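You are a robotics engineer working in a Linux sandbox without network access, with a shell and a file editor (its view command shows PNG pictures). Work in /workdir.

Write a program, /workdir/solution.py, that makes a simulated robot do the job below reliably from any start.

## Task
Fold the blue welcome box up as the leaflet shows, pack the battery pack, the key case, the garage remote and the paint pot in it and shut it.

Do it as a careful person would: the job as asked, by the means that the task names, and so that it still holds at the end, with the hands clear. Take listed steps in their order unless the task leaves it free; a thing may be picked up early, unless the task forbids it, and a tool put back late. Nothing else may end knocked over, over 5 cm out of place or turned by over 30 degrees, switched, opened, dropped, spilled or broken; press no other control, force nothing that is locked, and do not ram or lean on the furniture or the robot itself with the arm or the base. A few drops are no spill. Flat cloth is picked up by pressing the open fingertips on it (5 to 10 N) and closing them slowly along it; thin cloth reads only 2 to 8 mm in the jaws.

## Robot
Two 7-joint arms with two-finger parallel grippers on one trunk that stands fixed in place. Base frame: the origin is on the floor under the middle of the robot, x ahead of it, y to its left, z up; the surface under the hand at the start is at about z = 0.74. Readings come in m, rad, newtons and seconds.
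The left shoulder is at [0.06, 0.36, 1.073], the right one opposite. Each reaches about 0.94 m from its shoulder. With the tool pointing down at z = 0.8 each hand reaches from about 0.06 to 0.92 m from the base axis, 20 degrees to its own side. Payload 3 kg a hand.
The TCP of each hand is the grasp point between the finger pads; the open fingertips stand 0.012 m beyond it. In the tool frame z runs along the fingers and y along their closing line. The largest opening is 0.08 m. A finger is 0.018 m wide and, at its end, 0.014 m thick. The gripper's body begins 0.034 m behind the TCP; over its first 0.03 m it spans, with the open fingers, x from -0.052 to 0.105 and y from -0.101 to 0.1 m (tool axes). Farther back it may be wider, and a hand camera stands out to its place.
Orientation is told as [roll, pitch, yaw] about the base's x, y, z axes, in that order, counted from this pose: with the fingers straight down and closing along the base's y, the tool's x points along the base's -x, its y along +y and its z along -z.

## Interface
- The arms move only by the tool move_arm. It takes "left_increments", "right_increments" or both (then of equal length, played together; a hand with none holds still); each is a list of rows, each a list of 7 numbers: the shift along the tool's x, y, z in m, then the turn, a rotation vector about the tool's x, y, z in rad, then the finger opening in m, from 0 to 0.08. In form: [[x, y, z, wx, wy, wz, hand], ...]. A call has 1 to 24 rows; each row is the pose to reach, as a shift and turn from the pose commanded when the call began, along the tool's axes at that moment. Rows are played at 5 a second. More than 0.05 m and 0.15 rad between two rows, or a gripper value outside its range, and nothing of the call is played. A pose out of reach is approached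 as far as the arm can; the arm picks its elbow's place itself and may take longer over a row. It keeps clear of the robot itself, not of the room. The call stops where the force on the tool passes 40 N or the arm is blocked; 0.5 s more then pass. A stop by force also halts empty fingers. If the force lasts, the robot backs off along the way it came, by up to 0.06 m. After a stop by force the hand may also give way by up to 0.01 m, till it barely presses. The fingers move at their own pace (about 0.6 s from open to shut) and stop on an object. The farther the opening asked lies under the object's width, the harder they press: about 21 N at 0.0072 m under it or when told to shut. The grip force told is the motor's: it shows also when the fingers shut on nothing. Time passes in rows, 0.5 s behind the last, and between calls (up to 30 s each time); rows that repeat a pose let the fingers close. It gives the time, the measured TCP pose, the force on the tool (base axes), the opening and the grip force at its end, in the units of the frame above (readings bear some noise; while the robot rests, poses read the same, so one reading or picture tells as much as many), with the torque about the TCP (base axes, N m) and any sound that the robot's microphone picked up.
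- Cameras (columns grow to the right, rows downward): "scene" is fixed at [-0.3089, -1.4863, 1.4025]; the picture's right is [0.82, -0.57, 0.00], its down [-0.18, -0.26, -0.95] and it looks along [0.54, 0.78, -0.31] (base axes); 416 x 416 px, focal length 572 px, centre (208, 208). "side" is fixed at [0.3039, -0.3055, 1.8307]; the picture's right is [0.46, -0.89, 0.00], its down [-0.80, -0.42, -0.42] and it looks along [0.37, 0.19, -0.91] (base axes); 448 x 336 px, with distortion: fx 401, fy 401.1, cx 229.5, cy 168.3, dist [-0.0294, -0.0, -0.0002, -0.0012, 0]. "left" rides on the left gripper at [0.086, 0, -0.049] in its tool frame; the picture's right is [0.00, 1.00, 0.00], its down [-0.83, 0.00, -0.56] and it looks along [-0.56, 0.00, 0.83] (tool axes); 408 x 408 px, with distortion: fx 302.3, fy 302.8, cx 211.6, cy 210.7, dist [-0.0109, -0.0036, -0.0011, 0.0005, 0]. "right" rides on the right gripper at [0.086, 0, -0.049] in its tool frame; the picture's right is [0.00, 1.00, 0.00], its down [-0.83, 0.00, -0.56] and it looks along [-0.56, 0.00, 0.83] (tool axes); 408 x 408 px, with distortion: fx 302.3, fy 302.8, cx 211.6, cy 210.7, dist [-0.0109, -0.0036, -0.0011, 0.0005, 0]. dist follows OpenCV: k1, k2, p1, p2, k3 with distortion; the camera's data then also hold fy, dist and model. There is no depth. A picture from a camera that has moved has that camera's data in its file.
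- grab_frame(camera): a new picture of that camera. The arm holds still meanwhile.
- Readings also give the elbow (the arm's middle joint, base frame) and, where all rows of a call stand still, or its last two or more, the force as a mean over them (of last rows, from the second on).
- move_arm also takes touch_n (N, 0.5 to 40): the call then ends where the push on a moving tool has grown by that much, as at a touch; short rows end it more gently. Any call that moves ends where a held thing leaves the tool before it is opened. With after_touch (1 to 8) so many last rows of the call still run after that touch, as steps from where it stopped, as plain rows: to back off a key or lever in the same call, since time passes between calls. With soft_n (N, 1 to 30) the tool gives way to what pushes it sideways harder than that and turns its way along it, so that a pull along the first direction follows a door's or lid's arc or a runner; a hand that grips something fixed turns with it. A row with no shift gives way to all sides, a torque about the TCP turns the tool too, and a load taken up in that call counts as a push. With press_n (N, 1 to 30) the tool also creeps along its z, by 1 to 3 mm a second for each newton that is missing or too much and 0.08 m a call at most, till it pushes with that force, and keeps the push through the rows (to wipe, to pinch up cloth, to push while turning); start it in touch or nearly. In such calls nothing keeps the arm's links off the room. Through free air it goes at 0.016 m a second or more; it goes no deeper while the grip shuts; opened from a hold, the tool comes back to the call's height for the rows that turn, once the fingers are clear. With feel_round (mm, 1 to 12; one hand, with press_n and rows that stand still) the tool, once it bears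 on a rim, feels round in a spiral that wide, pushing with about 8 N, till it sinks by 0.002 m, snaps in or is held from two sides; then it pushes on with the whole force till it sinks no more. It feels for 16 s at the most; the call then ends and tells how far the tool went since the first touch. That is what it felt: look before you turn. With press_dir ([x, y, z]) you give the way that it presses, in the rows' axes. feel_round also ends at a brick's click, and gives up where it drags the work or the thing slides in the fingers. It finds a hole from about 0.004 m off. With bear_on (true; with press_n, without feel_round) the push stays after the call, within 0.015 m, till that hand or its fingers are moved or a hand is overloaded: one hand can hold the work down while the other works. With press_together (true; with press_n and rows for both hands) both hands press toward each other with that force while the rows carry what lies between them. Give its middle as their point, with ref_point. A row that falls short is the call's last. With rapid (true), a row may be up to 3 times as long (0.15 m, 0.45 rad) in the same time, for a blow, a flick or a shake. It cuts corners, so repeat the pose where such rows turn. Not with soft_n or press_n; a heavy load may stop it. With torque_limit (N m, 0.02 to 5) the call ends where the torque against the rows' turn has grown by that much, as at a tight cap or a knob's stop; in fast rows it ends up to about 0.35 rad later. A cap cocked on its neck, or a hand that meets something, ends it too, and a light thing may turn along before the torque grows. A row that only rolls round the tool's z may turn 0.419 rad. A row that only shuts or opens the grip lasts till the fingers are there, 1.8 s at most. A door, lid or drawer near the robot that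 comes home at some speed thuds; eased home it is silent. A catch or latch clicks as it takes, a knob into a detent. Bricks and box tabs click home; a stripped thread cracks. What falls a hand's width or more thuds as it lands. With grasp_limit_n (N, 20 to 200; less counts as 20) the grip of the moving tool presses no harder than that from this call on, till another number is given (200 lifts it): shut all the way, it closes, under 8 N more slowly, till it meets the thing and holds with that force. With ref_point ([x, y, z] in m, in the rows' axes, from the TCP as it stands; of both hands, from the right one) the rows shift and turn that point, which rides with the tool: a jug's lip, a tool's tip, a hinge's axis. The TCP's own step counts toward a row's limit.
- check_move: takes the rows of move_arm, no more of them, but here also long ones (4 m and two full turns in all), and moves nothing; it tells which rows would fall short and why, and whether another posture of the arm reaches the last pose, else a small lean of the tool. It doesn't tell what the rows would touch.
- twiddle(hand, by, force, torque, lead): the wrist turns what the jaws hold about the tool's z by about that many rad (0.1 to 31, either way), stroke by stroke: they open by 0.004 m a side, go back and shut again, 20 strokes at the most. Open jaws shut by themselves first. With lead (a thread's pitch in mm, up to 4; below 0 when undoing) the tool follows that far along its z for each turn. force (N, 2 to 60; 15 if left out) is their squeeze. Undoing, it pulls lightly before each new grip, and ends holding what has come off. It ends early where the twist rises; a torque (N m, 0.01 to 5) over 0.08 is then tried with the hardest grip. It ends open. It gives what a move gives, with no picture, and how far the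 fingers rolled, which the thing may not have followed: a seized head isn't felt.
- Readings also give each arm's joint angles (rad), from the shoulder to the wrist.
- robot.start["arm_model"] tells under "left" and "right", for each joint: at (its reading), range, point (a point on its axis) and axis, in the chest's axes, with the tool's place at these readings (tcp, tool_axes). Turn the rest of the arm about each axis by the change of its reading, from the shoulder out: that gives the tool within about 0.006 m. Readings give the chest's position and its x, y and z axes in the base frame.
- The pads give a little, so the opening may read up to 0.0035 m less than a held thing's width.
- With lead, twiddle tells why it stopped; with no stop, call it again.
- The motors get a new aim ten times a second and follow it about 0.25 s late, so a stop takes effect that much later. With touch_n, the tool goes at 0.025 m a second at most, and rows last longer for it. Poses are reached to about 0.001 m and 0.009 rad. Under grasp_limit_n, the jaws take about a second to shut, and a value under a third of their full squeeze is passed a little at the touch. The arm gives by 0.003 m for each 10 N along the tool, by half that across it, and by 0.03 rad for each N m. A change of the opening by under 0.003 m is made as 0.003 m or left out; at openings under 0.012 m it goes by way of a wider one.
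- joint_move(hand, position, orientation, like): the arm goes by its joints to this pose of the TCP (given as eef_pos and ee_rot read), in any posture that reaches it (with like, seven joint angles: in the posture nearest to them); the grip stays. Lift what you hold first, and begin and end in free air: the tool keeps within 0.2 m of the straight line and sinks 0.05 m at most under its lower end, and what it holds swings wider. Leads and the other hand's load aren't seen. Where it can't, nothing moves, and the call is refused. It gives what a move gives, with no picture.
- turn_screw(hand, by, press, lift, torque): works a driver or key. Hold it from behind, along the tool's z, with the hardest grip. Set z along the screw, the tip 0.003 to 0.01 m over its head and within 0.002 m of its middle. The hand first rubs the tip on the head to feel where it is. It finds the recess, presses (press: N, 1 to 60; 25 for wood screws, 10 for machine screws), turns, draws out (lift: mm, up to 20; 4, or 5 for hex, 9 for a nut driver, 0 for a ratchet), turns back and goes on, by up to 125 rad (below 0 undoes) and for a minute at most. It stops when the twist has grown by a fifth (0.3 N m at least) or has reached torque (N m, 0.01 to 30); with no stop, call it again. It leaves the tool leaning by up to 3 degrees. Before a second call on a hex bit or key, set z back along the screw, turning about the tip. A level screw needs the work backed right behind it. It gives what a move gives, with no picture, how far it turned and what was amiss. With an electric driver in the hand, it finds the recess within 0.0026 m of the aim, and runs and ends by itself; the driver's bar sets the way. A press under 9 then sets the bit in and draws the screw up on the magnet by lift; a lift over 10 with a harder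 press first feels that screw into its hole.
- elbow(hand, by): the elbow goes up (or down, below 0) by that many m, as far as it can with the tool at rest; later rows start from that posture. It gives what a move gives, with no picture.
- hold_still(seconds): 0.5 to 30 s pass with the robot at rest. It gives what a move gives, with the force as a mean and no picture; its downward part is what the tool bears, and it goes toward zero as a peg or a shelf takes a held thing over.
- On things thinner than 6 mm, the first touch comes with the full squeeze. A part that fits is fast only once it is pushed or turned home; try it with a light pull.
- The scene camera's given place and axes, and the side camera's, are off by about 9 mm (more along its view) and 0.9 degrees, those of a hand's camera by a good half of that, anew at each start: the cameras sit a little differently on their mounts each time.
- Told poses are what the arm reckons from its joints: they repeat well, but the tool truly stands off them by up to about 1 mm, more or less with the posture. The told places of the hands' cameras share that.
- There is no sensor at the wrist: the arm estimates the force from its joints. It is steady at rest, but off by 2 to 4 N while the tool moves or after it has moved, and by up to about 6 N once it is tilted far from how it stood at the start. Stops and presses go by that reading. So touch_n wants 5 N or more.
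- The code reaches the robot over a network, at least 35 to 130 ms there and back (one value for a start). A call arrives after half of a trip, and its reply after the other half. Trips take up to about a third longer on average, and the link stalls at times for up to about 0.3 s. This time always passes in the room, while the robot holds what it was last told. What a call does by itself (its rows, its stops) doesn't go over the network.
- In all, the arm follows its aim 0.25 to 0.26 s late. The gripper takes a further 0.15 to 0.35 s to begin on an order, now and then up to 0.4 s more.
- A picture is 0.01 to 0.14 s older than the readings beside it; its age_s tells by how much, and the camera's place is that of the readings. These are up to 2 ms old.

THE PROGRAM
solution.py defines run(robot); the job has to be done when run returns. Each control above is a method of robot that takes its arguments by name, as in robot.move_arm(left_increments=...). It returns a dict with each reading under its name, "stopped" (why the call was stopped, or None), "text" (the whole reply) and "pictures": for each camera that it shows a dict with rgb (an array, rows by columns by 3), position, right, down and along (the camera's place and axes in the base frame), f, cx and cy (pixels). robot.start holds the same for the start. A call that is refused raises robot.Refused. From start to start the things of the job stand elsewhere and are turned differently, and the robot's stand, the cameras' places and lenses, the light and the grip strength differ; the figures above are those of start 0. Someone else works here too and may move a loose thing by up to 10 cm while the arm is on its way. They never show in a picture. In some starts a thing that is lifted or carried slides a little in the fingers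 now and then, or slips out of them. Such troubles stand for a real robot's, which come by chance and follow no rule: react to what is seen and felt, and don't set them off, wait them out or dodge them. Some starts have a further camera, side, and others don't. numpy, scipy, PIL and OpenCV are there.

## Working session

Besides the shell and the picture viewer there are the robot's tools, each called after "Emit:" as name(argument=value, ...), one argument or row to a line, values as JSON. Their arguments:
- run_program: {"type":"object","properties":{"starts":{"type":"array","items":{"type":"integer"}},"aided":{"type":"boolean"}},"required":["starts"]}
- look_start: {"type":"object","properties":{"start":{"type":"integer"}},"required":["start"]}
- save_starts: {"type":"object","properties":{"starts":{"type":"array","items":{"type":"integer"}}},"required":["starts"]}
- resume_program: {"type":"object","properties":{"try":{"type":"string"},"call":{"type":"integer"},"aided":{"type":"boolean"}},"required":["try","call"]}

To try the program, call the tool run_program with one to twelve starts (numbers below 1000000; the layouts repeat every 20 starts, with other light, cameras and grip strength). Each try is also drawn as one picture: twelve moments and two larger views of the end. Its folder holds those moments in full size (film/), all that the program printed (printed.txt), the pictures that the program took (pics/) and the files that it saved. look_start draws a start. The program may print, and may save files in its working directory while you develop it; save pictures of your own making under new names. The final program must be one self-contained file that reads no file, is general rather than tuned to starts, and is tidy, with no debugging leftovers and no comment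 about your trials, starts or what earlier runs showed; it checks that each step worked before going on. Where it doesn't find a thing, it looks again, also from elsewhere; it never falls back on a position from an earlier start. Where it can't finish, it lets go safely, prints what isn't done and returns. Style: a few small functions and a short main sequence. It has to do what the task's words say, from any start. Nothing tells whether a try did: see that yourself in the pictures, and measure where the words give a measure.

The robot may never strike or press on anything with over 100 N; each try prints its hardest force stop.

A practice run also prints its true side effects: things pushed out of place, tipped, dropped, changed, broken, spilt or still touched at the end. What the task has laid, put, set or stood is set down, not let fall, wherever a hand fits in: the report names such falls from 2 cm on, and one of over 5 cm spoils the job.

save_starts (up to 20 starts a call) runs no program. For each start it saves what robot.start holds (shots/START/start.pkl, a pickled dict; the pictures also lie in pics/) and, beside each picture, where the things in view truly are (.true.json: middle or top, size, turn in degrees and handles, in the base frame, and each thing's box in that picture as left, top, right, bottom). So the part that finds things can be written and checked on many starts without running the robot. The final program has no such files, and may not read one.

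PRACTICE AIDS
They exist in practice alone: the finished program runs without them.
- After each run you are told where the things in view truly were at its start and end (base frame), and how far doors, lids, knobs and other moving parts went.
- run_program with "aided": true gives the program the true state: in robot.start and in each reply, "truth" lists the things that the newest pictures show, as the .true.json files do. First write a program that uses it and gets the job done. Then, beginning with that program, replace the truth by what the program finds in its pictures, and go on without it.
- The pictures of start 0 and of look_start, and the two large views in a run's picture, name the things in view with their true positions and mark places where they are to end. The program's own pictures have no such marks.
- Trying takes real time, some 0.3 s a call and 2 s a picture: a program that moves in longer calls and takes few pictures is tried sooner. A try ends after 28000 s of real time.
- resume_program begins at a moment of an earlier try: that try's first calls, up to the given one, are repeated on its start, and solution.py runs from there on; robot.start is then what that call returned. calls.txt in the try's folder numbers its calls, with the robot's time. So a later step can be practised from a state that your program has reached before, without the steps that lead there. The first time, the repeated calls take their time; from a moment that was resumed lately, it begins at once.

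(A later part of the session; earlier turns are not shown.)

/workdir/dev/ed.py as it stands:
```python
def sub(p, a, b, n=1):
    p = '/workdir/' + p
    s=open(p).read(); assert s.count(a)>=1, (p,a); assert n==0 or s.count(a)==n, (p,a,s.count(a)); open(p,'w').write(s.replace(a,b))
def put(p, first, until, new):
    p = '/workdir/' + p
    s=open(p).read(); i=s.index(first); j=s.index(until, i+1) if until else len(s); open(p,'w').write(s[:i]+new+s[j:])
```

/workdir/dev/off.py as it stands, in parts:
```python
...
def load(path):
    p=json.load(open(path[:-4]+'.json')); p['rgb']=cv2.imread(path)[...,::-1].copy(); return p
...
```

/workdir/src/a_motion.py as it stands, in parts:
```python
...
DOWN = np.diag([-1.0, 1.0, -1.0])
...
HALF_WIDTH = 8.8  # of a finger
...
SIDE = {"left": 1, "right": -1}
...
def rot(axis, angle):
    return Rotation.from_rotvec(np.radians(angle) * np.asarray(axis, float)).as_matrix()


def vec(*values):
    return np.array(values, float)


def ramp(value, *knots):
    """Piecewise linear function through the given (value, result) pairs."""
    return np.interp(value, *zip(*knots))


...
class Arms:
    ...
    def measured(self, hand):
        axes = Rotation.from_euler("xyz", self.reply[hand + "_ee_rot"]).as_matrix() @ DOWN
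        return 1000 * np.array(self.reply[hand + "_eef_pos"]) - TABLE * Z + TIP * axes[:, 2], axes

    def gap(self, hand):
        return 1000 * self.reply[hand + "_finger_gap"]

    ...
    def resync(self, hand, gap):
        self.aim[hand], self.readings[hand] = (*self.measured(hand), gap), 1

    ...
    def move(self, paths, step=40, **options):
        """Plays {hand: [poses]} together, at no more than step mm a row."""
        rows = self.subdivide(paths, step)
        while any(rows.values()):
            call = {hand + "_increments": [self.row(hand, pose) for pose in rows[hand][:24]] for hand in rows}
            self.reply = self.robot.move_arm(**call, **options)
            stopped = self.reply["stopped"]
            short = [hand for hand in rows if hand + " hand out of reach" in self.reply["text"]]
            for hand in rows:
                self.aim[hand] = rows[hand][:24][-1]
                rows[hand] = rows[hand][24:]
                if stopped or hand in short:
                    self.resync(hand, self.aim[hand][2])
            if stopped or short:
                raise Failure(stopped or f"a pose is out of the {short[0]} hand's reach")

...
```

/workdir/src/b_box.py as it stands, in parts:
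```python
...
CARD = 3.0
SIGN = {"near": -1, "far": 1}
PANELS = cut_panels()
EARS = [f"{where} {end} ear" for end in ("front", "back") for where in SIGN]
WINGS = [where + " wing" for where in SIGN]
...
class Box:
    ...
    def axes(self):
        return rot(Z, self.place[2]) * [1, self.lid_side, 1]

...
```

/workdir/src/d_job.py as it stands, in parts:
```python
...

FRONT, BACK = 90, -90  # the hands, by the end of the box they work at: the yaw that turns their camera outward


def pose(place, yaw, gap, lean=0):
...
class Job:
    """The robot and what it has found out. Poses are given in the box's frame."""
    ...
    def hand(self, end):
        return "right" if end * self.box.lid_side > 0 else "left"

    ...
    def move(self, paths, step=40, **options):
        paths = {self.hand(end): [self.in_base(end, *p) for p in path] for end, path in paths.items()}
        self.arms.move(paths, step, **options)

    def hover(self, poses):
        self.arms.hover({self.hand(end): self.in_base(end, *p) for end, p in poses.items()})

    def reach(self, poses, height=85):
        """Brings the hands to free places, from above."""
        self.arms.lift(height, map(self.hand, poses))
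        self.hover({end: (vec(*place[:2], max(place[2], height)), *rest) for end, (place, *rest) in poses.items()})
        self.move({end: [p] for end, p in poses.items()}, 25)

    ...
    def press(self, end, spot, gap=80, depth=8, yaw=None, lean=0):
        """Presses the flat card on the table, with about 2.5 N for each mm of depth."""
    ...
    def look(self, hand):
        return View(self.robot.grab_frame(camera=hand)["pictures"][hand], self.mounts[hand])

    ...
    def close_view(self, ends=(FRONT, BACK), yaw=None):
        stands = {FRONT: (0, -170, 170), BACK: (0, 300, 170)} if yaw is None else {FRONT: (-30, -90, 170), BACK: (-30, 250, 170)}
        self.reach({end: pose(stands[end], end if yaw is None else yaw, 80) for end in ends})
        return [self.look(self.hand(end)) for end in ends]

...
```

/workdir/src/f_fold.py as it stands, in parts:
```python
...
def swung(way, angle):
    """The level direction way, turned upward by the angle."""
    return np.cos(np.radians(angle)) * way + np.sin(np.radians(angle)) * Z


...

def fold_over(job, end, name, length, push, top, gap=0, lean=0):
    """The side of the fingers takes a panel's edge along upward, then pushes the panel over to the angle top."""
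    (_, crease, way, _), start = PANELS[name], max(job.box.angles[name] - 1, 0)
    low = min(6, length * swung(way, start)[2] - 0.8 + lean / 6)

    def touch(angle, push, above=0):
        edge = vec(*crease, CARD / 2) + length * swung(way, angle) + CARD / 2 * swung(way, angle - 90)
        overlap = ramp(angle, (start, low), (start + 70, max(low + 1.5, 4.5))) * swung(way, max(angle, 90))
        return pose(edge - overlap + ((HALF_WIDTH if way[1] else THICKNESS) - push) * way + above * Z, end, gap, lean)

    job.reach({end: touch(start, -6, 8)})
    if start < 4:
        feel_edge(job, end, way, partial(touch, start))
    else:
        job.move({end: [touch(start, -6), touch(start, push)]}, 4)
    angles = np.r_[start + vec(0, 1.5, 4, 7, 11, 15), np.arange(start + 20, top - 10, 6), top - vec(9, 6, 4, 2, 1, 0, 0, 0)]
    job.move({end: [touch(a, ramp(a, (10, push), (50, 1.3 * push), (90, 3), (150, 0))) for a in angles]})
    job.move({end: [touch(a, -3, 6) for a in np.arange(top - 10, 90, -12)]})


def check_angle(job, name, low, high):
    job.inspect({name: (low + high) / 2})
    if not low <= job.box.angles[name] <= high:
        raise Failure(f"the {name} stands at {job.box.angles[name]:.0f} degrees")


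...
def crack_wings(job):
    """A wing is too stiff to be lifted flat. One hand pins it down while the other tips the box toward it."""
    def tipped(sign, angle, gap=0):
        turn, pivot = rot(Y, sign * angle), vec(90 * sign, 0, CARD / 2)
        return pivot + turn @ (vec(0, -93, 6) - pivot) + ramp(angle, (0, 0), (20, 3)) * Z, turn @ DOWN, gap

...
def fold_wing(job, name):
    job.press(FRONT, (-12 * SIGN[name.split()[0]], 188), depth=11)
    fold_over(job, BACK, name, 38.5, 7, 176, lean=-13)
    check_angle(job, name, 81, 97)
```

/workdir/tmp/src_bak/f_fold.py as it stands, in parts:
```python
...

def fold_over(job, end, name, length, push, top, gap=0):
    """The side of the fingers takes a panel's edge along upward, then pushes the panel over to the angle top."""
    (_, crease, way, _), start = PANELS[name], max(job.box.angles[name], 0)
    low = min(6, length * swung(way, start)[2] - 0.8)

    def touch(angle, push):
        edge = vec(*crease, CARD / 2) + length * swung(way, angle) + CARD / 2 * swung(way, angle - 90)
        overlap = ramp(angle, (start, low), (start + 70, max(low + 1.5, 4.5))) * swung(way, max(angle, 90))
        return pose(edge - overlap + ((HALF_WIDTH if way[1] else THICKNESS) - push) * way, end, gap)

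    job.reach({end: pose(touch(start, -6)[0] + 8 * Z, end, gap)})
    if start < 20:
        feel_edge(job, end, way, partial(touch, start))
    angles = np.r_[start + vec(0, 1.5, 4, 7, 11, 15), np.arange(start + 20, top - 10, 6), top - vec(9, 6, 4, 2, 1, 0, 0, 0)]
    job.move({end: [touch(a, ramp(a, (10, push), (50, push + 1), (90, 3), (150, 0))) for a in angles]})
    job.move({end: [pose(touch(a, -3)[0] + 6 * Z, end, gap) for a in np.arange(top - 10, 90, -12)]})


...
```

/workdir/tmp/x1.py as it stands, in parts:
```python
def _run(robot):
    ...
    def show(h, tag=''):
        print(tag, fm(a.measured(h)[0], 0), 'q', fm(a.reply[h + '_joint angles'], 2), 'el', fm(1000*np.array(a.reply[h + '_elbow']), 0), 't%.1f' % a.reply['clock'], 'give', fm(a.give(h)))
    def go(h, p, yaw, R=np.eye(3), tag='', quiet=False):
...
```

Emit:
run_program(
  starts=[8],
  aided=true,
)

```text
start 8: the program ran to its end; ended at 60 s after 40 calls; force stops 0; side effects: none; picture: runs/049_start8/film.png
truly, at the start (base frame, m): blue welcome box middle [0.51, -0.053, 0.741], turned 5.0 degrees; battery pack middle [0.555, 0.378, 0.748], turned 77.0 degrees; blue welcome box inside top [0.51, -0.052, 0.743], turned 5.0 degrees; key case middle [0.606, -0.316, 0.749], turned -86.0 degrees; garage remote middle [0.548, -0.416, 0.748], turned 29.0 degrees; paint pot middle [0.714, 0.418, 0.75], turned -119.0 degrees; blue welcome box lid middle [0.489, 0.182, 0.741], turned to 0.0 degrees (shut 90.0, open 0.0); blue welcome box right lid wing middle [0.595, 0.195, 0.741], turned to 0.0 degrees (shut 90.0, open 0.0); blue welcome box lid flap middle [0.48, 0.293, 0.741], turned to 0.0 degrees (shut 90.0, open 0.0); blue welcome box left lid wing middle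 [0.384, 0.176, 0.741], turned to 0.0 degrees (shut 90.0, open 0.0); blue welcome box back wall middle [0.5, 0.067, 0.741], turned to -0.0 degrees (shut 90.0, open 0.0); blue welcome box inner wall middle [0.526, -0.228, 0.741], turned to 0.0 degrees (shut 90.0, open 0.0); blue welcome box right back ear middle [0.615, 0.077, 0.741], turned to 0.0 degrees (shut 90.0, open 0.0); blue welcome box wall top middle [0.524, -0.201, 0.741], turned to -0.0 degrees (shut 90.0, open 0.0); blue welcome box front wall middle [0.521, -0.174, 0.741], turned to -0.0 degrees (shut 90.0, open 0.0); blue welcome box left front ear middle [0.406, -0.186, 0.741], turned to -0.0 degrees (shut 90.0, open 0.0)
truly, at the end (base frame, m): blue welcome box middle [0.51, -0.053, 0.741], turned 5.0 degrees; battery pack middle [0.555, 0.378, 0.748], turned 77.0 degrees; blue welcome box inside top [0.51, -0.052, 0.743], turned 5.0 degrees; key case middle [0.606, -0.316, 0.749], turned -86.0 degrees; garage remote middle [0.548, -0.416, 0.748], turned 29.0 degrees; paint pot middle [0.714, 0.418, 0.75], turned -119.0 degrees; blue welcome box lid flap middle [0.48, 0.293, 0.741], turned to 0.0 degrees (shut 90.0, open 0.0); blue welcome box inner wall middle [0.526, -0.228, 0.741], turned to 0.0 degrees (shut 90.0, open 0.0); blue welcome box wall top middle [0.524, -0.201, 0.741], turned to -0.0 degrees (shut 90.0, open 0.0); blue welcome box lid middle [0.489, 0.182, 0.741], turned to 0.0 degrees (shut 90.0, open 0.0); blue welcome box front wall middle [0.521, -0.174, 0.741], turned to -0.0 degrees (shut 90.0, open 0.0); blue welcome box left front ear middle [0.406, -0.186, 0.741], turned to -0.0 degrees (shut 90.0, open 0.0); blue welcome box right lid wing middle [0.595, 0.195, 0.741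], turned to 0.0 degrees (shut 90.0, open 0.0); blue welcome box left lid wing middle [0.384, 0.176, 0.741], turned to 0.0 degrees (shut 90.0, open 0.0); blue welcome box right front ear middle [0.636, -0.165, 0.741], turned to -0.0 degrees (shut 90.0, open 0.0); blue welcome box back wall middle [0.5, 0.067, 0.741], turned to -0.0 degrees (shut 90.0, open 0.0)
truly, parts that move: blue welcome box lid turns from 90 (shut) to 0 (open) degrees: 0 at the start, 0 to 0 on the way, 0 at the end; blue welcome box right lid wing turns from 90 (shut) to 0 (open) degrees: 0 at the start, 0 to 0 on the way, 0 at the end; blue welcome box lid flap turns from 90 (shut) to 0 (open) degrees: 0 at the start, 0 to 0 on the way, 0 at the end; blue welcome box left lid wing turns from 90 (shut) to 0 (open) degrees: 0 at the start, 0 to 0 on the way, 0 at the end; blue welcome box back wall turns from 90 (shut) to 0 (open) degrees: -0 at the start, -0 to -0 on the way, -0 at the end; blue welcome box inner wall turns from 90 (shut) to 0 (open) degrees: 0 at the start, 0 to 0 on the way, 0 at the end; blue welcome box right back ear turns from 90 (shut) to 0 (open) degrees: 0 at the start, 0 to 0 on the way, 0 at the end; blue welcome box wall top turns from 90 (shut) to 0 (open) degrees: -0 at the start, -0 to -0 on the way, -0 at the end
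74,1337 t23.5 give -0.0,-0.8,-0.4
 332,-131,85 q 2.00,-0.03,-1.32,2.86,-0.11,0.29,-0.79 el 128,-317,1389 t25.0 give -0.3,0.0,0.3
 479,-250,170 q 1.55,-0.30,-1.33,2.59,-0.47,0.69,-0.97 el 138,-438,1380 t26.8 give -0.9,-0.2,0.3
['right hand out of reach, approached as far as the arm can: row 1']
UP 479,-250,170 q 0.76,-0.09,-0.51,2.60,-0.08,0.62,-1.26 el 119,-360,1394 t28.6 give -0.5,-0.1,-0.2
r 350
 357,-176,84 q 0.88,-0.02,-0.34,2.88,-0.03,0.28,-0.99 el 127,-321,1390 t30.2 give -0.2,-0.8,-0.7
 358,-175,9 q 0.70,0.30,-0.05,2.81,0.41,0.04,-1.32 el 195,-250,1350 t31.2 give 0.3,0.3,0.1
still 358,-175,9 q 0.70,0.30,-0.05,2.81,0.41,0.04,-1.32 el 195,-251,1350 t36.4 give 0.2,0.1,0.0
 357,-155,40 q 0.91,0.19,-0.23,2.81,0.29,0.15,-1.18 el 160,-262,1368 t37.2 give -0.0,0.1,0.4
 357,-116,60 q 1.03,0.15,-0.29,2.76,0.17,0.24,-1.00 el 146,-265,1373 t38.1 give -0.3,-0.7,0.4
 358,-65,20 q 1.01,0.35,-0.16,2.62,0.29,0.19,-1.00 el 170,-210,1341 t39.1 give 0.2,0.7,-0.3
 358,-116,85 q 1.04,0.06,-0.34,2.77,0.06,0.31,-0.93 el 133,-290,1384 t40.3 give 0.3,-0.5,-0.3
 480,-251,170 q 0.80,-0.09,-0.55,2.60,-0.08,0.62,-1.26 el 119,-361,1394 t42.0 give 0.4,-0.5,0.4
['right hand out of reach, approached as far as the arm can: row 1']
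UP 480,-250,170 q 0.80,-0.09,-0.55,2.60,-0.09,0.62,-1.25 el 119,-361,1394 t42.9 give 0.1,-0.2,0.1
left
 381,250,85 q 0.31,-0.04,0.02,2.92,0.00,0.27,-1.24 el 125,337,1392 t45.8 give 0.6,0.3,-0.1
 380,249,13 q -0.03,0.32,0.46,2.74,1.29,0.07,-2.46 el 230,329,1350 t47.1 give 0.4,-0.9,0.5
 420,250,39 q 0.08,0.23,0.27,2.73,0.90,0.20,-2.12 el 206,326,1363 t48.1 give -0.2,0.0,-0.7
 450,250,12 q 0.07,0.37,0.25,2.62,0.88,0.16,-2.14 el 246,327,1339 t49.0 give 0.3,-0.1,-0.1
 450,250,85 q 0.54,0.10,-0.25,2.71,0.07,0.34,-1.35 el 166,320,1379 t50.0 give 0.2,-0.3,0.4
 499,250,170 q 0.52,-0.03,-0.27,2.54,-0.01,0.63,-1.32 el 131,345,1391 t51.1 give -0.5,0.3,-0.2
['left hand out of reach, approached as far as the arm can: row 1']
UP 500,250,170 q 0.52,-0.03,-0.27,2.54,-0.01,0.63,-1.32 el 132,345,1391 t52.0 give 0.3,0.1,0.2
 310,380,169 q 0.22,-0.46,-0.32,2.91,-0.18,1.03,0.08 el -4,401,1391 t55.0 give 0.1,0.3,-0.6
 310,380,75 q 0.27,-0.09,-0.36,2.94,-0.10,0.64,0.01 el 114,375,1395 t56.1 give -0.2,0.1,-0.5
 310,380,9 q 0.27,0.22,-0.28,2.89,0.15,0.40,-0.16 el 206,343,1364 t57.1 give -0.3,0.4,0.3
 310,380,75 q 0.29,-0.10,-0.39,2.94,-0.11,0.64,0.02 el 113,377,1395 t58.0 give 0.2,-0.4,-0.4
 500,249,170 q 0.44,-0.03,-0.20,2.54,-0.02,0.64,0.26 el 132,344,1391 t60.0 give 0.3,-0.6,0.0
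```

```bash
cd /workdir && cut -c1-220 runs/049_start8/printed.txt
```

```text
 499,-330,80 q 0.05,0.18,0.02,2.60,0.00,0.36,-1.51 el 199,-352,1369 t3.0 give -1.2,-0.3,-0.4
['right hand out of reach, approached as far as the arm can: row 1']
UP 499,-330,80 q 0.05,0.18,0.02,2.60,0.00,0.36,-1.50 el 198,-352,1369 t3.8 give -1.0,-0.3,-0.1
 335,-330,80 q 2.13,0.70,-1.59,2.98,1.37,0.71,-2.33 el 22,-145,1316 t7.7 give 0.1,-0.5,-0.2
 480,-250,170 q 1.94,0.78,-1.65,2.52,0.99,0.99,-2.01 el 58,-127,1302 t9.4 give 0.3,-0.2,0.4
['right hand out of reach, approached as far as the arm can: row 1']
UP 480,-251,170 q 2.23,0.21,-1.94,2.60,0.32,0.65,-1.55 el 99,-285,1388 t11.0 give 0.0,-0.6,-0.3
['right hand out of reach, approached as far as the arm can: row 1']
UP 480,-250,170 q 2.60,0.12,-2.33,2.60,0.14,0.62,-1.42 el 108,-319,1393 t12.3 give 0.2,-0.3,0.4
r 320
 332,-192,85 q 2.53,0.25,-1.75,2.93,0.77,0.35,-1.54 el 54,-257,1383 t13.8 give 0.1,-0.5,0.1
 332,-191,9 q 1.29,0.35,-0.44,2.77,1.28,0.15,-1.97 el 143,-197,1344 t15.6 give -0.2,0.6,0.3
still 332,-191,9 q 1.29,0.35,-0.45,2.77,1.27,0.16,-1.97 el 143,-197,1344 t20.8 give -0.1,0.5,0.4
 332,-172,40 q 1.51,0.23,-0.68,2.85,0.86,0.19,-1.58 el 120,-230,1367 t21.6 give -0.2,-0.3,-0.3
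 332,-131,60 q 1.77,0.19,-0.91,2.82,0.62,0.26,-1.31 el 103,-240,1374 t22.6 give -0.3,-0.1,-0.3
 332,-82,20 q 1.55,0.40,-0.56,2.64,0.92,0.26,-1.44 el 107,-174,1337 t23.5 give -0.0,-0.8,-0.4
 332,-131,85 q 2.00,-0.03,-1.32,2.86,-0.11,0.29,-0.79 el 128,-317,1389 t25.0 give -0.3,0.0,0.3
 479,-250,170 q 1.55,-0.30,-1.33,2.59,-0.47,0.69,-0.97 el 138,-438,1380 t26.8 give -0.9,-0.2,0.3
['right hand out of reach, approached as far as the arm can: row 1']
UP 479,-250,170 q 0.76,-0.09,-0.51,2.60,-0.08,0.62,-1.26 el 119,-360,1394 t28.6 give -0.5,-0.1,-0.2
r 350
 357,-176,84 q 0.88,-0.02,-0.34,2.88,-0.03,0.28,-0.99 el 127,-321,1390 t30.2 give -0.2,-0.8,-0.7
 358,-175,9 q 0.70,0.30,-0.05,2.81,0.41,0.04,-1.32 el 195,-250,1350 t31.2 give 0.3,0.3,0.1
still 358,-175,9 q 0.70,0.30,-0.05,2.81,0.41,0.04,-1.32 el 195,-251,1350 t36.4 give 0.2,0.1,0.0
 357,-155,40 q 0.91,0.19,-0.23,2.81,0.29,0.15,-1.18 el 160,-262,1368 t37.2 give -0.0,0.1,0.4
 357,-116,60 q 1.03,0.15,-0.29,2.76,0.17,0.24,-1.00 el 146,-265,1373 t38.1 give -0.3,-0.7,0.4
 358,-65,20 q 1.01,0.35,-0.16,2.62,0.29,0.19,-1.00 el 170,-210,1341 t39.1 give 0.2,0.7,-0.3
 358,-116,85 q 1.04,0.06,-0.34,2.77,0.06,0.31,-0.93 el 133,-290,1384 t40.3 give 0.3,-0.5,-0.3
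 480,-251,170 q 0.80,-0.09,-0.55,2.60,-0.08,0.62,-1.26 el 119,-361,1394 t42.0 give 0.4,-0.5,0.4
['right hand out of reach, approached as far as the arm can: row 1']
UP 480,-250,170 q 0.80,-0.09,-0.55,2.60,-0.09,0.62,-1.25 el 119,-361,1394 t42.9 give 0.1,-0.2,0.1
left
 381,250,85 q 0.31,-0.04,0.02,2.92,0.00,0.27,-1.24 el 125,337,1392 t45.8 give 0.6,0.3,-0.1
 380,249,13 q -0.03,0.32,0.46,2.74,1.29,0.07,-2.46 el 230,329,1350 t47.1 give 0.4,-0.9,0.5
 420,250,39 q 0.08,0.23,0.27,2.73,0.90,0.20,-2.12 el 206,326,1363 t48.1 give -0.2,0.0,-0.7
 450,250,12 q 0.07,0.37,0.25,2.62,0.88,0.16,-2.14 el 246,327,1339 t49.0 give 0.3,-0.1,-0.1
 450,250,85 q 0.54,0.10,-0.25,2.71,0.07,0.34,-1.35 el 166,320,1379 t50.0 give 0.2,-0.3,0.4
 499,250,170 q 0.52,-0.03,-0.27,2.54,-0.01,0.63,-1.32 el 131,345,1391 t51.1 give -0.5,0.3,-0.2
['left hand out of reach, approached as far as the arm can: row 1']
UP 500,250,170 q 0.52,-0.03,-0.27,2.54,-0.01,0.63,-1.32 el 132,345,1391 t52.0 give 0.3,0.1,0.2
 310,380,169 q 0.22,-0.46,-0.32,2.91,-0.18,1.03,0.08 el -4,401,1391 t55.0 give 0.1,0.3,-0.6
 310,380,75 q 0.27,-0.09,-0.36,2.94,-0.10,0.64,0.01 el 114,375,1395 t56.1 give -0.2,0.1,-0.5
 310,380,9 q 0.27,0.22,-0.28,2.89,0.15,0.40,-0.16 el 206,343,1364 t57.1 give -0.3,0.4,0.3
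 310,380,75 q 0.29,-0.10,-0.39,2.94,-0.11,0.64,0.02 el 113,377,1395 t58.0 give 0.2,-0.4,-0.4
 500,249,170 q 0.44,-0.03,-0.20,2.54,-0.02,0.64,0.26 el 132,344,1391 t60.0 give 0.3,-0.6,0.0
```

```bash
cd /workdir && cat > dev/kin.py <<'E'
import pickle, numpy as np
from scipy.spatial.transform import Rotation
START = pickle.load(open('/workdir/shots/0/start.pkl', 'rb')); MODEL = START['arm_model']
def rod(a, t):
    K = np.array([[0, -a[2], a[1]], [a[2], 0, -a[0]], [-a[1], a[0], 0]]); return np.eye(3) + np.sin(t) * K + (1 - np.cos(t)) * K @ K
def fk(h, q):
    m = MODEL[h]; R, o, P, A = np.eye(3), np.zeros(3), [], []
    for at, p, a, v in zip(m['at'], m['point'], m['axis'], q):
        P.append(R @ p + o); A.append(R @ a / np.linalg.norm(a)); T = rod(A[-1], v - at); R = T @ R; o = P[-1] + T @ (o - P[-1])
    return R @ m['tcp'] + o, R @ np.array(m['tool_axes']).T, np.array(P), np.array(A)
def ik(h, q, tip, axes, n=3):
    goal = (tip - 12 * axes[:, 2]) / 1000 + (0, 0, .740 - 1.073); q = np.array(q, float)
    for _ in range(n):
        p, R, P, A = fk(h, q); J = np.c_[np.cross(A, p - P), A].T; E = axes @ R.T
        e = np.r_[goal - p, np.array([E[2, 1] - E[1, 2], E[0, 2] - E[2, 0], E[1, 0] - E[0, 1]]) / 2]
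        d = J.T @ np.linalg.solve(J @ J.T + 1e-5 * np.eye(6), e); q += d / max(1, np.abs(d).max() / .3)
    return q
def line(h, q, a, b, n):
    w = Rotation.from_matrix(a[1].T @ b[1]).as_rotvec()
    for t in np.arange(1, n + 1) / n: q = ik(h, q, a[0] + t * (b[0] - a[0]), a[1] @ Rotation.from_rotvec(t * w).as_matrix())
    return q
E
cat > tmp/k1.py <<'E'
exec(open('/workdir/src/a_motion.py').read()); exec(open('/workdir/dev/kin.py').read())
np.set_printoptions(suppress=True,precision=2)
def seq(h,q,L):
    P=[(vec(*p),R@rot(Z,y)@DOWN) for p,y,R in L]
    for a,b in zip(P,P[1:]): q=line(h,q,a,b,12); print(b[0],q)
I=np.eye(3)
seq('right',(0.76,-0.09,-0.51,2.60,-0.08,0.62,-1.26),[(p,90,I) for p in ((480,-250,170),(357,-176,85),(357,-176,9),(357,-156,40),(357,-116,60),(357,-66,20))])
seq('right',(2.60,0.12,-2.33,2.60,0.14,0.62,-1.42),[(p,90,I) for p in ((480,-250,170),(332,-192,85),(332,-192,9))])
seq('left',(0.31,-0.04,0.02,2.92,0.00,0.27,-1.24),[(p,-90,rot(X,l)) for p,l in (((380, 250, 85), 0), ((380, 250, 12), -13), ((420, 250, 40), -13), ((450, 250, 12), -13), ((450, 250, 85), 0), ((500, 250, 170), 0))])
E
python tmp/k1.py
```

```text
[ 357. -176.   85.] [ 0.9  -0.02 -0.35  2.88 -0.03  0.28 -1.  ]
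[ 357. -176.    9.] [ 0.7   0.31 -0.04  2.81  0.42  0.03 -1.33]
[ 357. -156.   40.] [ 0.9   0.19 -0.23  2.81  0.3   0.14 -1.19]
[ 357. -116.   60.] [ 1.03  0.15 -0.3   2.76  0.19  0.24 -1.02]
[357. -66.  20.] [ 1.01  0.35 -0.17  2.62  0.31  0.18 -1.02]
[ 332. -192.   85.] [ 2.84  0.13 -2.16  2.96  0.41  0.28 -1.3 ]
[ 332. -192.    9.] [ 3.12 -0.33 -2.85  2.79 -1.18  0.1  -0.12]
[380. 250.  12.] [-0.03  0.32  0.45  2.74  1.29  0.07 -2.46]
[420. 250.  40.] [ 0.08  0.22  0.27  2.73  0.91  0.2  -2.13]
[450. 250.  12.] [ 0.07  0.37  0.25  2.61  0.89  0.16 -2.15]
[450. 250.  85.] [ 0.54  0.1  -0.25  2.71  0.08  0.34 -1.35]
[500. 250. 170.] [ 0.53 -0.03 -0.28  2.54 -0.01  0.63 -1.32]
```

```bash
cd /workdir && python - <<'E'
exec(open('dev/ed.py').read())
sub('src/a_motion.py','''    def hover(self, poses):''','''    def settle(self, hand, spread):
        """Rows let the elbow drift. This sets it anew, by the third joint's angle in rad: above 0 is outward."""
        joints = self.reply[hand + "_joint angles"]
        if abs(joints[2] - spread) > 0.2:
            like = [joints[0] + joints[2] - spread, joints[1] * np.cos(joints[2]), spread,
                    joints[3], 0, joints[5], joints[6] + joints[4] * np.cos(joints[5])]
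            where = {"position": self.reply[hand + "_eef_pos"], "orientation": self.reply[hand + "_ee_rot"]}
            with suppress(self.robot.Refused):
                self.reply = self.robot.joint_move(hand=hand, like=vec(*like).tolist(), **where)
                self.resync(hand, self.aim[hand][2])

    def hover(self, poses):''')
sub('src/d_job.py','''        return [self.look(self.hand(end)) for end in ends]''','''        for end in ends:
            self.arms.settle(self.hand(end), SPREAD[self.hand(end)])
        return [self.look(self.hand(end)) for end in ends]''')
sub('src/d_job.py','''camera outward
''','''camera outward
SPREAD = {"left": 0.5, "right": 0.5}
''')
E
cat > dev/mock.py <<'E'
import re, glob, sys
src = ''.join(open(f).read() for f in sorted(glob.glob('/workdir/src/*.py')))
exec(re.sub(r'raise Failure\(.*', 'pass', src)); exec(open('/workdir/dev/kin.py').read())
def balls(h, q):
    p, R, P, A = fk(h, q); P = 1000 * P; p = 1000 * p; W, s, f = P[5], -A[5] * np.sign(np.cross(P[6] - P[5], -R[:, 2]) @ -A[5]), A[4] * np.sign(A[4] @ (P[3] - P[5]))
    L = [(W - 12 * s, W + 88 * s, 44), (W + 90 * s, W + 200 * f + 50 * s, 32), (W + 230 * f, W + 340 * f, 57), (P[3] - 50 * A[3], P[3] + 50 * A[3], 60),
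         (p - 110 * R[:, 2], p - 245 * R[:, 2], 45), (p - 70 * R[:, 2] - 70 * R[:, 1], p - 70 * R[:, 2] + 70 * R[:, 1], 32)]
    return np.vstack([np.c_[np.linspace(a, b, 8), [r] * 8] for a, b, r in L])
class Mock:
    Refused = KeyError
    def __init__(s):
        s.q = {h: np.array(START[h + '_joint angles']) for h in SIDE}; s.g = {h: .08 for h in SIDE}; s.start = s.reply(); s.clear()
    def clear(s): s.gap, s.wall, s.j4, s.j6, s.j5, s.n, s.j7 = (999, ''), 0, 0, 9, 0, 0, 9
    def tip(s, h):
        p, R = fk(h, s.q[h])[:2]; R = Rotation.from_matrix(R).as_matrix(); return 1000 * p + (0, 0, 333) + 12 * R[:, 2], R
    def reply(s):
        r = dict(stopped=None, text='click')
        for h in SIDE:
            p, R = s.tip(h); r.update({h + '_eef_pos': (p - 12 * R[:, 2] + 740 * Z) / 1000, h + '_ee_rot': Rotation.from_matrix(R @ DOWN).as_euler('xyz'), h + '_finger_gap': max(s.g[h], .009), h + '_joint angles': s.q[h].copy()})
        return r
    def move_arm(s, **kw):
        rows = {h: kw[h + '_increments'] for h in SIDE if h + '_increments' in kw}; base = {h: s.tip(h) for h in rows}
        for i in range(len(next(iter(rows.values())))):
            for h in rows:
                r = np.array(rows[h][i]); p, R = base[h]; R2 = R @ Rotation.from_rotvec(r[3:6]).as_matrix(); s.g[h] = r[6]
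                goal = p - 12 * R[:, 2] + R @ r[:3] * 1000 + 12 * R2[:, 2], R2; now = s.tip(h)
                s.q[h] = line(h, s.q[h], now, goal, 1 + int(np.linalg.norm(goal[0] - now[0]) / 14 + 20 * np.abs(R2 - now[1]).max()))
                q = s.q[h]; s.j4 = max(s.j4, q[3]); s.j6 = min(s.j6, q[5]); s.j5 = max(s.j5, q[4], key=abs); s.j7 = min(s.j7, 2.077 - q[6], q[6] + 3.648)
            A, B = (balls(h, s.q[h]) for h in SIDE); D = np.linalg.norm(A[:, None, :3] - B[:, :3], axis=2) - A[:, 3:] - B[:, 3]; D[40:, 40:] = 999
            s.gap = min(s.gap, (D.min(), '%d%d' % (D.argmin() // 48 // 8, D.argmin() % 48 // 8))); s.wall = max(s.wall, (A[:, 1] + A[:, 3]).max())
        return s.reply()
    def joint_move(s, hand, like, **kw):
        s.q[hand] = ik(hand, like, *s.tip(hand), n=12); s.n += 1; return s.reply()
    def line(s): return '%4d/%s w%d %s%.2f %5.2f %4.1f%s' % (*s.gap, s.wall, '!' if s.j4 > 3 else ' ', s.j4, s.j6, s.j5, '7' if s.j7 < .1 else ' ')
Job.look = lambda self, hand: None
def inspect_(self, expected=(), ends=(FRONT, BACK)): self.box.angles.update(expected); self.close_view(ends)
Job.inspect = inspect_
_press = Job.press
def press_(self, *a, **k):
    _press(self, *a, **k)
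    for o in self.offsets.values(): o[:] = 0
Job.press = press_
def dry(place, side=1, only=''):
    m = Mock(); job = Job(m); job.box.place = job.workplace = vec(*place); job.box.lid_side = side; job.close_view(); out = {}
    S = [(n, partial(fold_ear, name=n)) for n in EARS] + [('walls', fold_walls), ('flap', fold_flap), ('crack', crack_wings)] + [(n, partial(fold_wing, name=n)) for n in WINGS] + [('back', crease_back), ('shut', shut_lid)]
    job.box.angles.update(dict.fromkeys(WINGS, 8))
    for n, f in S:
        if re.search(only, n): m.clear(); f(job); out[n] = m.line()
    return out
def table(places, only=''):
    from multiprocessing import Pool
    with Pool(4) as p: R = p.starmap(dry, [(p[:3], p[3] if len(p) > 3 else 1, only) for p in places])
    print(' ' * 9, *['%-31s' % (p,) for p in places])
    for n in R[0]: print('%-9s' % ''.join(w[:3] for w in n.split()), *[r[n] + '|' for r in R])
E
cat > tmp/k2.py <<'E'
exec(open('/workdir/dev/mock.py').read())
for s in (0.0,0.6):
    SPREAD.update(left=s,right=s); print(s)
    table([(421,-20,0),(480,-50,0),(553,-41,0),(421,20,0,-1)])
E
nproc; time OMP_NUM_THREADS=1 python tmp/k2.py
```

```text
2
0.0
          (421, -20, 0)                   (480, -50, 0)                   (553, -41, 0)                   (421, 20, 0, -1)               
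neafroear   32/04 w483 !3.02 -0.09 -0.6 |   52/44 w455  2.91 -0.02 -0.3 |   48/04 w446  2.69  0.11 -0.2 |   52/44 w453 !3.02 -0.10 -0.3 |
farfroear   52/44 w484  2.81  0.22  0.3 |   52/44 w455  2.61  0.34  0.1 |   52/44 w446  2.38  0.47 -0.1 |   52/44 w447  2.81  0.20  0.2 |
neabacear   96/40 w484  2.99 -0.07  0.9 |  121/40 w455  2.79  0.06  0.4 |  132/54 w446  2.62  0.15  0.2 |   37/04 w449  2.98 -0.06  0.7 |
farbacear   96/00 w482  2.81  0.12  0.6 |  109/04 w455  2.61  0.18  0.2 |  102/04 w446  2.38  0.31  0.1 |  132/45 w451  2.81  0.09  0.4 |
wal         23/04 w483  2.86  0.06  0.3 |   28/45 w455  2.78  0.14 -0.3 |   27/04 w446  2.57  0.25 -0.2 |   28/54 w451  2.86  0.06 -0.4 |
fla          5/04 w493  2.85  0.02  0.4 |   25/44 w456  2.66  0.13 -0.2 |   25/44 w460  2.42  0.26 -0.1 |   25/44 w454  2.85  0.01 -0.2 |
cra        161/05 w501 !3.05 -0.46 -0.3 |  166/05 w470  2.85 -0.56  0.4 |  165/05 w446  2.65 -0.48  0.4 |  185/05 w449 !3.05 -0.47 -0.3 |
neawin      22/44 w557 !3.26 -0.41  0.7 |  -15/04 w462 !3.02  0.21  1.8 |   19/04 w448  2.82  0.14  1.3 |   22/44 w450 !3.25 -0.41  0.8 |
farwin     -16/04 w485  2.81  0.27  0.9 |  -34/04 w453  2.61  0.28  0.5 |  -34/04 w441  2.38  0.43  0.5 |    7/40 w449  2.81  0.27  0.9 |
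bac         66/54 w503  2.84  0.07 -0.6 |   66/54 w457  2.64  0.18 -0.5 |   66/54 w446  2.40  0.32 -0.4 |   66/45 w448  2.84  0.07 -0.6 |
shu         56/54 w559  2.85 -0.10  1.2 |   56/54 w529  2.67  0.08  1.2 |   56/54 w538  2.42  0.24  1.0 |   56/45 w615  2.85 -0.10  1.2 |
0.6
          (421, -20, 0)                   (480, -50, 0)                   (553, -41, 0)                   (421, 20, 0, -1)               
neafroear   52/44 w420 !3.01 -0.02 -1.3 |   52/44 w434  2.91  0.06 -1.0 |   52/44 w467  2.69  0.16 -0.7 |   52/44 w439 !3.01 -0.02 -1.3 |
farfroear   52/44 w444  2.80  0.24 -0.5 |   52/44 w451  2.60  0.37 -0.6 |   52/44 w470  2.38  0.51 -0.5 |   52/44 w454  2.80  0.23 -0.5 |
neabacear  132/54 w426  2.97 -0.06 -1.3 |  132/54 w433  2.79  0.04 -0.9 |  132/54 w468  2.61  0.20 -0.7 |   77/04 w421  2.97 -0.06 -1.3 |
farbacear  132/54 w473  2.79  0.07 -0.7 |  132/54 w467  2.60  0.18 -0.6 |  130/04 w474  2.38  0.34 -0.5 |  132/45 w443  2.79  0.07 -0.7 |
wal         28/45 w445  2.86  0.10 -0.8 |   28/45 w444  2.78  0.20 -0.7 |   28/45 w472  2.56  0.30 -0.6 |   28/54 w544  2.86  0.10 -0.8 |
fla         13/04 w523  2.85  0.07 -0.8 |   25/44 w517  2.65  0.19 -0.7 |   25/44 w532  2.41  0.33 -0.6 |   25/44 w415  2.85  0.07 -0.8 |
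cra        192/45 w503 !3.04 -0.03 -2.17|  192/45 w507  2.85 -0.62 -1.2 |  192/45 w521  2.65 -0.49 -0.8 |  192/54 w469 !3.03 -0.03 -2.17|
neawin     -33/04 w460 !3.20  0.19  2.0 |    1/04 w444  3.00  0.05  1.8 |   22/44 w475  2.82 -0.01  0.8 |   22/44 w428 !3.20  0.19  2.0 |
farwin     -27/04 w505  2.80  0.13 -0.7 |   -6/04 w510  2.60  0.23 -0.7 |    0/04 w525  2.38  0.38 -0.6 |   22/44 w412  2.80  0.13 -0.7 |
bac         66/54 w512  2.84  0.15 -0.8 |   66/54 w485  2.63  0.22 -0.6 |   66/54 w478  2.40  0.33 -0.6 |   66/45 w436  2.84  0.15 -0.8 |
shu         56/54 w559  2.85 -0.08  1.1 |   56/54 w548  2.67  0.08  1.0 |   56/54 w564  2.42  0.22  0.7 |   56/45 w670  2.85 -0.08  1.1 |
real	0m11.875s
user	0m23.023s
sys	0m0.128s
```

```bash
cd /workdir && cat > tmp/k2.py <<'E'
exec(open('/workdir/dev/mock.py').read())
def fold_wing(job, name):
    job.press(FRONT, (-12 * SIGN[name.split()[0]], 188), depth=11)
    fold_over(job, BACK, name, 38.5, 7, 176, lean=LEAN)
    check_angle(job, name, 81, 97)
for LEAN,s,r in ((0,0.6,0.6),(-5,0.6,0.6),(0,0.9,0.3),(-5,0.9,0.3),(-5,1.2,0.3)):
    SPREAD.update(left=s,right=r); print(LEAN,s,r)
    table([(421,-190,0),(480,-120,0),(520,-60,0),(553,-41,0)],'wing|flap')
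E
time OMP_NUM_THREADS=1 python tmp/k2.py | awk '!/\(421/ || !c++'
```

```text
0 0.6 0.6
          (421, -190, 0)                  (480, -120, 0)                  (520, -60, 0)                   (553, -41, 0)                  
fla         25/44 w441  2.83  0.13 -0.8 |   25/44 w476  2.63  0.19 -0.6 |   25/44 w507  2.52  0.25 -0.6 |   25/44 w519  2.41  0.31 -0.5 |
neawin      22/44 w412  2.93  0.05 -1.0 |   22/44 w445  2.94  0.03 -1.0 |   22/44 w474  2.92  0.03 -0.9 |   22/44 w482  2.84  0.07 -0.7 |
farwin      12/04 w424  2.82  0.33 -0.9 |   -5/04 w458  2.63  0.37 -0.7 |  -12/04 w499  2.47  0.44 -0.6 |  -21/04 w501  2.38  0.48 -0.5 |
-5 0.6 0.6
fla         25/44 w441  2.83  0.13 -0.8 |   25/44 w476  2.63  0.19 -0.6 |   25/44 w507  2.52  0.25 -0.6 |   25/44 w519  2.41  0.31 -0.5 |
neawin      22/44 w413  2.95 -0.15 -0.8 |   22/44 w432  2.95 -0.12 -0.6 |   22/44 w451  2.92 -0.08 -0.6 |   22/44 w471  2.85 -0.01 -0.5 |
farwin      18/04 w433  2.82  0.24 -0.9 |   -8/04 w450  2.63  0.29 -0.7 |  -19/04 w479  2.47  0.35 -0.6 |  -19/04 w496  2.38  0.42 -0.5 |
0 0.9 0.3
fla         25/44 w463  2.83  0.18 -0.8 |   25/44 w503  2.63  0.24 -0.8 |   25/44 w536  2.51  0.30 -0.7 |   25/44 w549  2.40  0.36 -0.7 |
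neawin      22/44 w421  2.92  0.13 -1.2 |   22/44 w465  2.93  0.11 -1.2 |   22/44 w499  2.91  0.11 -1.1 |   22/44 w508  2.84  0.14 -1.0 |
farwin      22/44 w451  2.83  0.35 -0.7 |    8/04 w486  2.63  0.43 -0.7 |    0/04 w529  2.47  0.51 -0.8 |   -9/04 w529  2.37  0.54 -0.7 |
-5 0.9 0.3
fla         25/44 w463  2.83  0.18 -0.8 |   25/44 w503  2.63  0.24 -0.8 |   25/44 w536  2.51  0.30 -0.7 |   25/44 w549  2.40  0.36 -0.7 |
neawin      22/44 w407  2.96 -0.15 -0.6 |   22/44 w435  2.95 -0.12  0.6 |   22/44 w469  2.92 -0.07  0.5 |   22/44 w494  2.85 -0.00 -0.5 |
farwin      22/44 w470  2.83  0.30 -0.7 |    9/04 w485  2.63  0.33 -0.5 |   -4/04 w512  2.47  0.39 -0.5 |   -6/04 w526  2.37  0.46 -0.5 |
-5 1.2 0.3
fla         25/44 w483  2.83  0.24 -1.0 |   25/44 w526  2.63  0.30 -0.9 |   25/44 w560  2.50  0.36 -0.9 |   25/44 w574  2.39  0.42 -0.9 |
neawin      22/44 w410  2.96 -0.15  0.7 |   22/44 w444  2.96 -0.12  0.7 |   22/44 w481  2.93 -0.07  0.6 |   22/44 w511  2.85  0.02 -0.7 |
farwin      22/44 w481  2.83  0.32 -0.8 |   22/44 w521  2.63  0.41 -0.8 |   12/04 w548  2.47  0.46 -0.8 |    6/04 w556  2.37  0.52 -0.7 |
real	0m6.256s
user	0m11.934s
sys	0m0.133s
```

```bash
cd /workdir && python - <<'E'
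exec(open('dev/ed.py').read())
put('src/f_fold.py','def fold_over','    job.reach({end: touch(start, -6, 8)})','''def fold_over(job, end, name, length, push, top, gap=0):
    """The side of a finger takes a panel's edge along upward, then pushes the panel over to the angle top."""
    (_, crease, way, _), start = PANELS[name], max(job.box.angles[name] - 1, 0)
    low = min(6, length * swung(way, start)[2] - 1.2 + 0.4 * abs(way[1]))
    tilt = rot(Y, 3 * way[0])  # a wing is taken by the pad of one finger, and the other has to clear the lid
    to_middle = tilt @ way * (HALF_WIDTH if way[1] else -gap / 2)

    def touch(angle, push, above=0):
        edge = vec(*crease, CARD / 2) + length * swung(way, angle) + CARD / 2 * swung(way, angle - 90)
        overlap = ramp(angle, (start, low), (start + 70, max(low + 1.5, 4.5))) * swung(way, max(angle, 90))
        return edge - overlap - push * way + to_middle + above * Z, tilt @ rot(Z, end) @ DOWN, gap

''')
sub('src/f_fold.py','38.5, 7, 176, lean=-13)','38.5, 7, 176, gap=80)')
put('src/f_fold.py','    def tipped(sign','    job.box.angles.update(dict.fromkeys(WINGS','''    def tipped(angle, gap=0):
        turn, pivot = rot(Y, sign * angle), vec(90 * sign, 0, CARD / 2)
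        place = pivot + turn @ (vec(0, -93, height) - pivot) + ramp(angle, (0, 0), (20, 3)) * Z
        return place, turn @ rot(Y, tilt) @ DOWN, gap

    for sign, height, tilt in ((1, 6, 0), (-1, 18, 18)):
        job.reach({FRONT: tipped(0, 40)})
        job.move({FRONT: [tipped(0)]})
        job.press(BACK, (101 * sign, 245), depth=10, yaw=-90 - 90 * sign)
        job.move({FRONT: [tipped(angle) for angle in np.linspace(3, 39, 12)]})
        job.move({FRONT: [tipped(angle) for angle in np.linspace(35, 0, 8)]})
        job.move({FRONT: [tipped(0, 40)]})
''')
E
cat > tmp/k2.py <<'E'
exec(open('/workdir/dev/mock.py').read())
for s in (0.15,0.45):
    SPREAD.update(left=s,right=s); print(s)
    table([(441,-47,0),(480,-50,5),(553,-41,0),(441,47,0,-1)])
E
OMP_NUM_THREADS=1 python tmp/k2.py
```

```text
0.15
          (441, -47, 0)                   (480, -50, 5)                   (553, -41, 0)                   (441, 47, 0, -1)               
neafroear   52/44 w451 !3.01 -0.09 -0.5 |   52/44 w450  2.88 -0.00 -0.3 |   48/04 w446  2.69  0.11 -0.2 |   52/44 w456 !3.02 -0.10 -0.2 |
farfroear   52/44 w451  2.73  0.26 -0.3 |   52/44 w450  2.68  0.30 -0.1 |   52/44 w446  2.38  0.47 -0.1 |   50/04 w454  2.73  0.26  0.1 |
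neabacear  122/40 w451  2.88 -0.02 -0.7 |  115/40 w450  2.80  0.07 -0.5 |  132/54 w446  2.62  0.15  0.2 |   30/04 w457  2.88  0.01  0.8 |
farbacear  132/54 w444  2.73  0.10 -0.3 |  132/54 w447  2.68  0.22 -0.3 |  102/04 w446  2.38  0.31  0.1 |  113/00 w458  2.73  0.13  0.5 |
wal         28/45 w450  2.87  0.08 -0.5 |   28/45 w446  2.77  0.14 -0.4 |   27/04 w446  2.57  0.25 -0.2 |   28/54 w456  2.87  0.08 -0.5 |
fla         25/44 w467  2.78  0.06 -0.3 |   25/44 w478  2.76  0.08 -0.4 |   25/44 w460  2.42  0.26 -0.3 |   25/44 w447  2.78  0.06 -0.3 |
cra        162/05 w477  2.96 -0.16 -1.2 |  185/05 w461  2.89 -0.17 -0.8 |  150/05 w450  2.65 -0.05 -0.4 |  172/05 w444  2.96 -0.16 -1.2 |
neawin      22/44 w464 !3.03 -0.17 -1.1 |   22/44 w455  2.98 -0.11 -0.9 |   22/44 w452  2.71  0.05 -0.3 |   22/44 w441 !3.03 -0.17 -1.1 |
farwin     -42/04 w454  2.73  0.21 -0.4 |  -34/04 w452  2.68  0.23 -0.3 |  -42/04 w452  2.38  0.41 -0.3 |   22/44 w440  2.73  0.21 -0.4 |
bac         66/54 w463  2.76  0.12 -0.5 |   66/54 w458  2.73  0.14 -0.5 |   66/54 w452  2.40  0.31 -0.5 |   66/45 w439  2.76  0.12 -0.5 |
shu         56/54 w532  2.79 -0.02  1.3 |   56/54 w527  2.78  0.14  1.4 |   56/54 w538  2.42  0.20  0.9 |   56/45 w639  2.79 -0.02  1.3 |
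0.45
          (441, -47, 0)                   (480, -50, 5)                   (553, -41, 0)                   (441, 47, 0, -1)               
neafroear   52/44 w431 !3.00 -0.03 -1.2 |   52/44 w434  2.88  0.04 -0.7 |   52/44 w461  2.69  0.14 -0.5 |   52/44 w447 !3.00 -0.03 -1.2 |
farfroear   52/44 w433  2.72  0.28 -0.4 |   52/44 w437  2.68  0.32 -0.5 |   52/44 w461  2.38  0.49 -0.4 |   52/44 w454  2.72  0.28 -0.4 |
neabacear  132/40 w428  2.88 -0.03 -1.1 |  132/54 w432  2.79  0.09 -0.9 |  132/54 w462  2.62  0.19 -0.6 |   57/04 w432  2.88 -0.03 -1.1 |
farbacear  132/54 w438  2.72  0.10 -0.4 |  132/54 w452  2.68  0.22 -0.5 |  125/04 w463  2.38  0.32 -0.4 |  132/45 w441  2.72  0.10 -0.4 |
wal         28/45 w432  2.87  0.13 -0.7 |   28/45 w438  2.77  0.17 -0.6 |   28/45 w464  2.56  0.28 -0.5 |   28/54 w481  2.87  0.13 -0.7 |
fla         25/44 w503  2.78  0.10 -0.6 |   25/44 w495  2.76  0.10 -0.5 |   25/44 w515  2.41  0.30 -0.6 |   25/44 w432  2.78  0.10 -0.6 |
cra        181/05 w457  2.96 -0.08 -1.67|  192/45 w479  2.89 -0.14 -1.2 |  184/05 w502  2.66 -0.03 -0.7 |  187/05 w454  2.96 -0.08 -1.67|
neawin      22/44 w475 !3.03 -0.02 -1.6 |   22/44 w474  2.98 -0.01 -1.4 |   22/44 w458  2.71  0.06 -0.4 |   22/44 w429 !3.03 -0.02 -1.6 |
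farwin     -25/04 w464  2.72  0.22 -0.6 |  -17/04 w467  2.68  0.24 -0.6 |  -34/04 w468  2.38  0.42 -0.5 |   22/44 w427  2.72  0.22 -0.6 |
bac         66/54 w476  2.76  0.15 -0.5 |   66/54 w473  2.72  0.16 -0.5 |   66/54 w461  2.40  0.31 -0.6 |   66/45 w434  2.76  0.15 -0.5 |
shu         56/54 w532  2.79 -0.01  1.2 |   56/54 w527  2.78  0.06  1.3 |   56/54 w538  2.43  0.21  0.8 |   56/45 w660  2.79 -0.01  1.2 |
```

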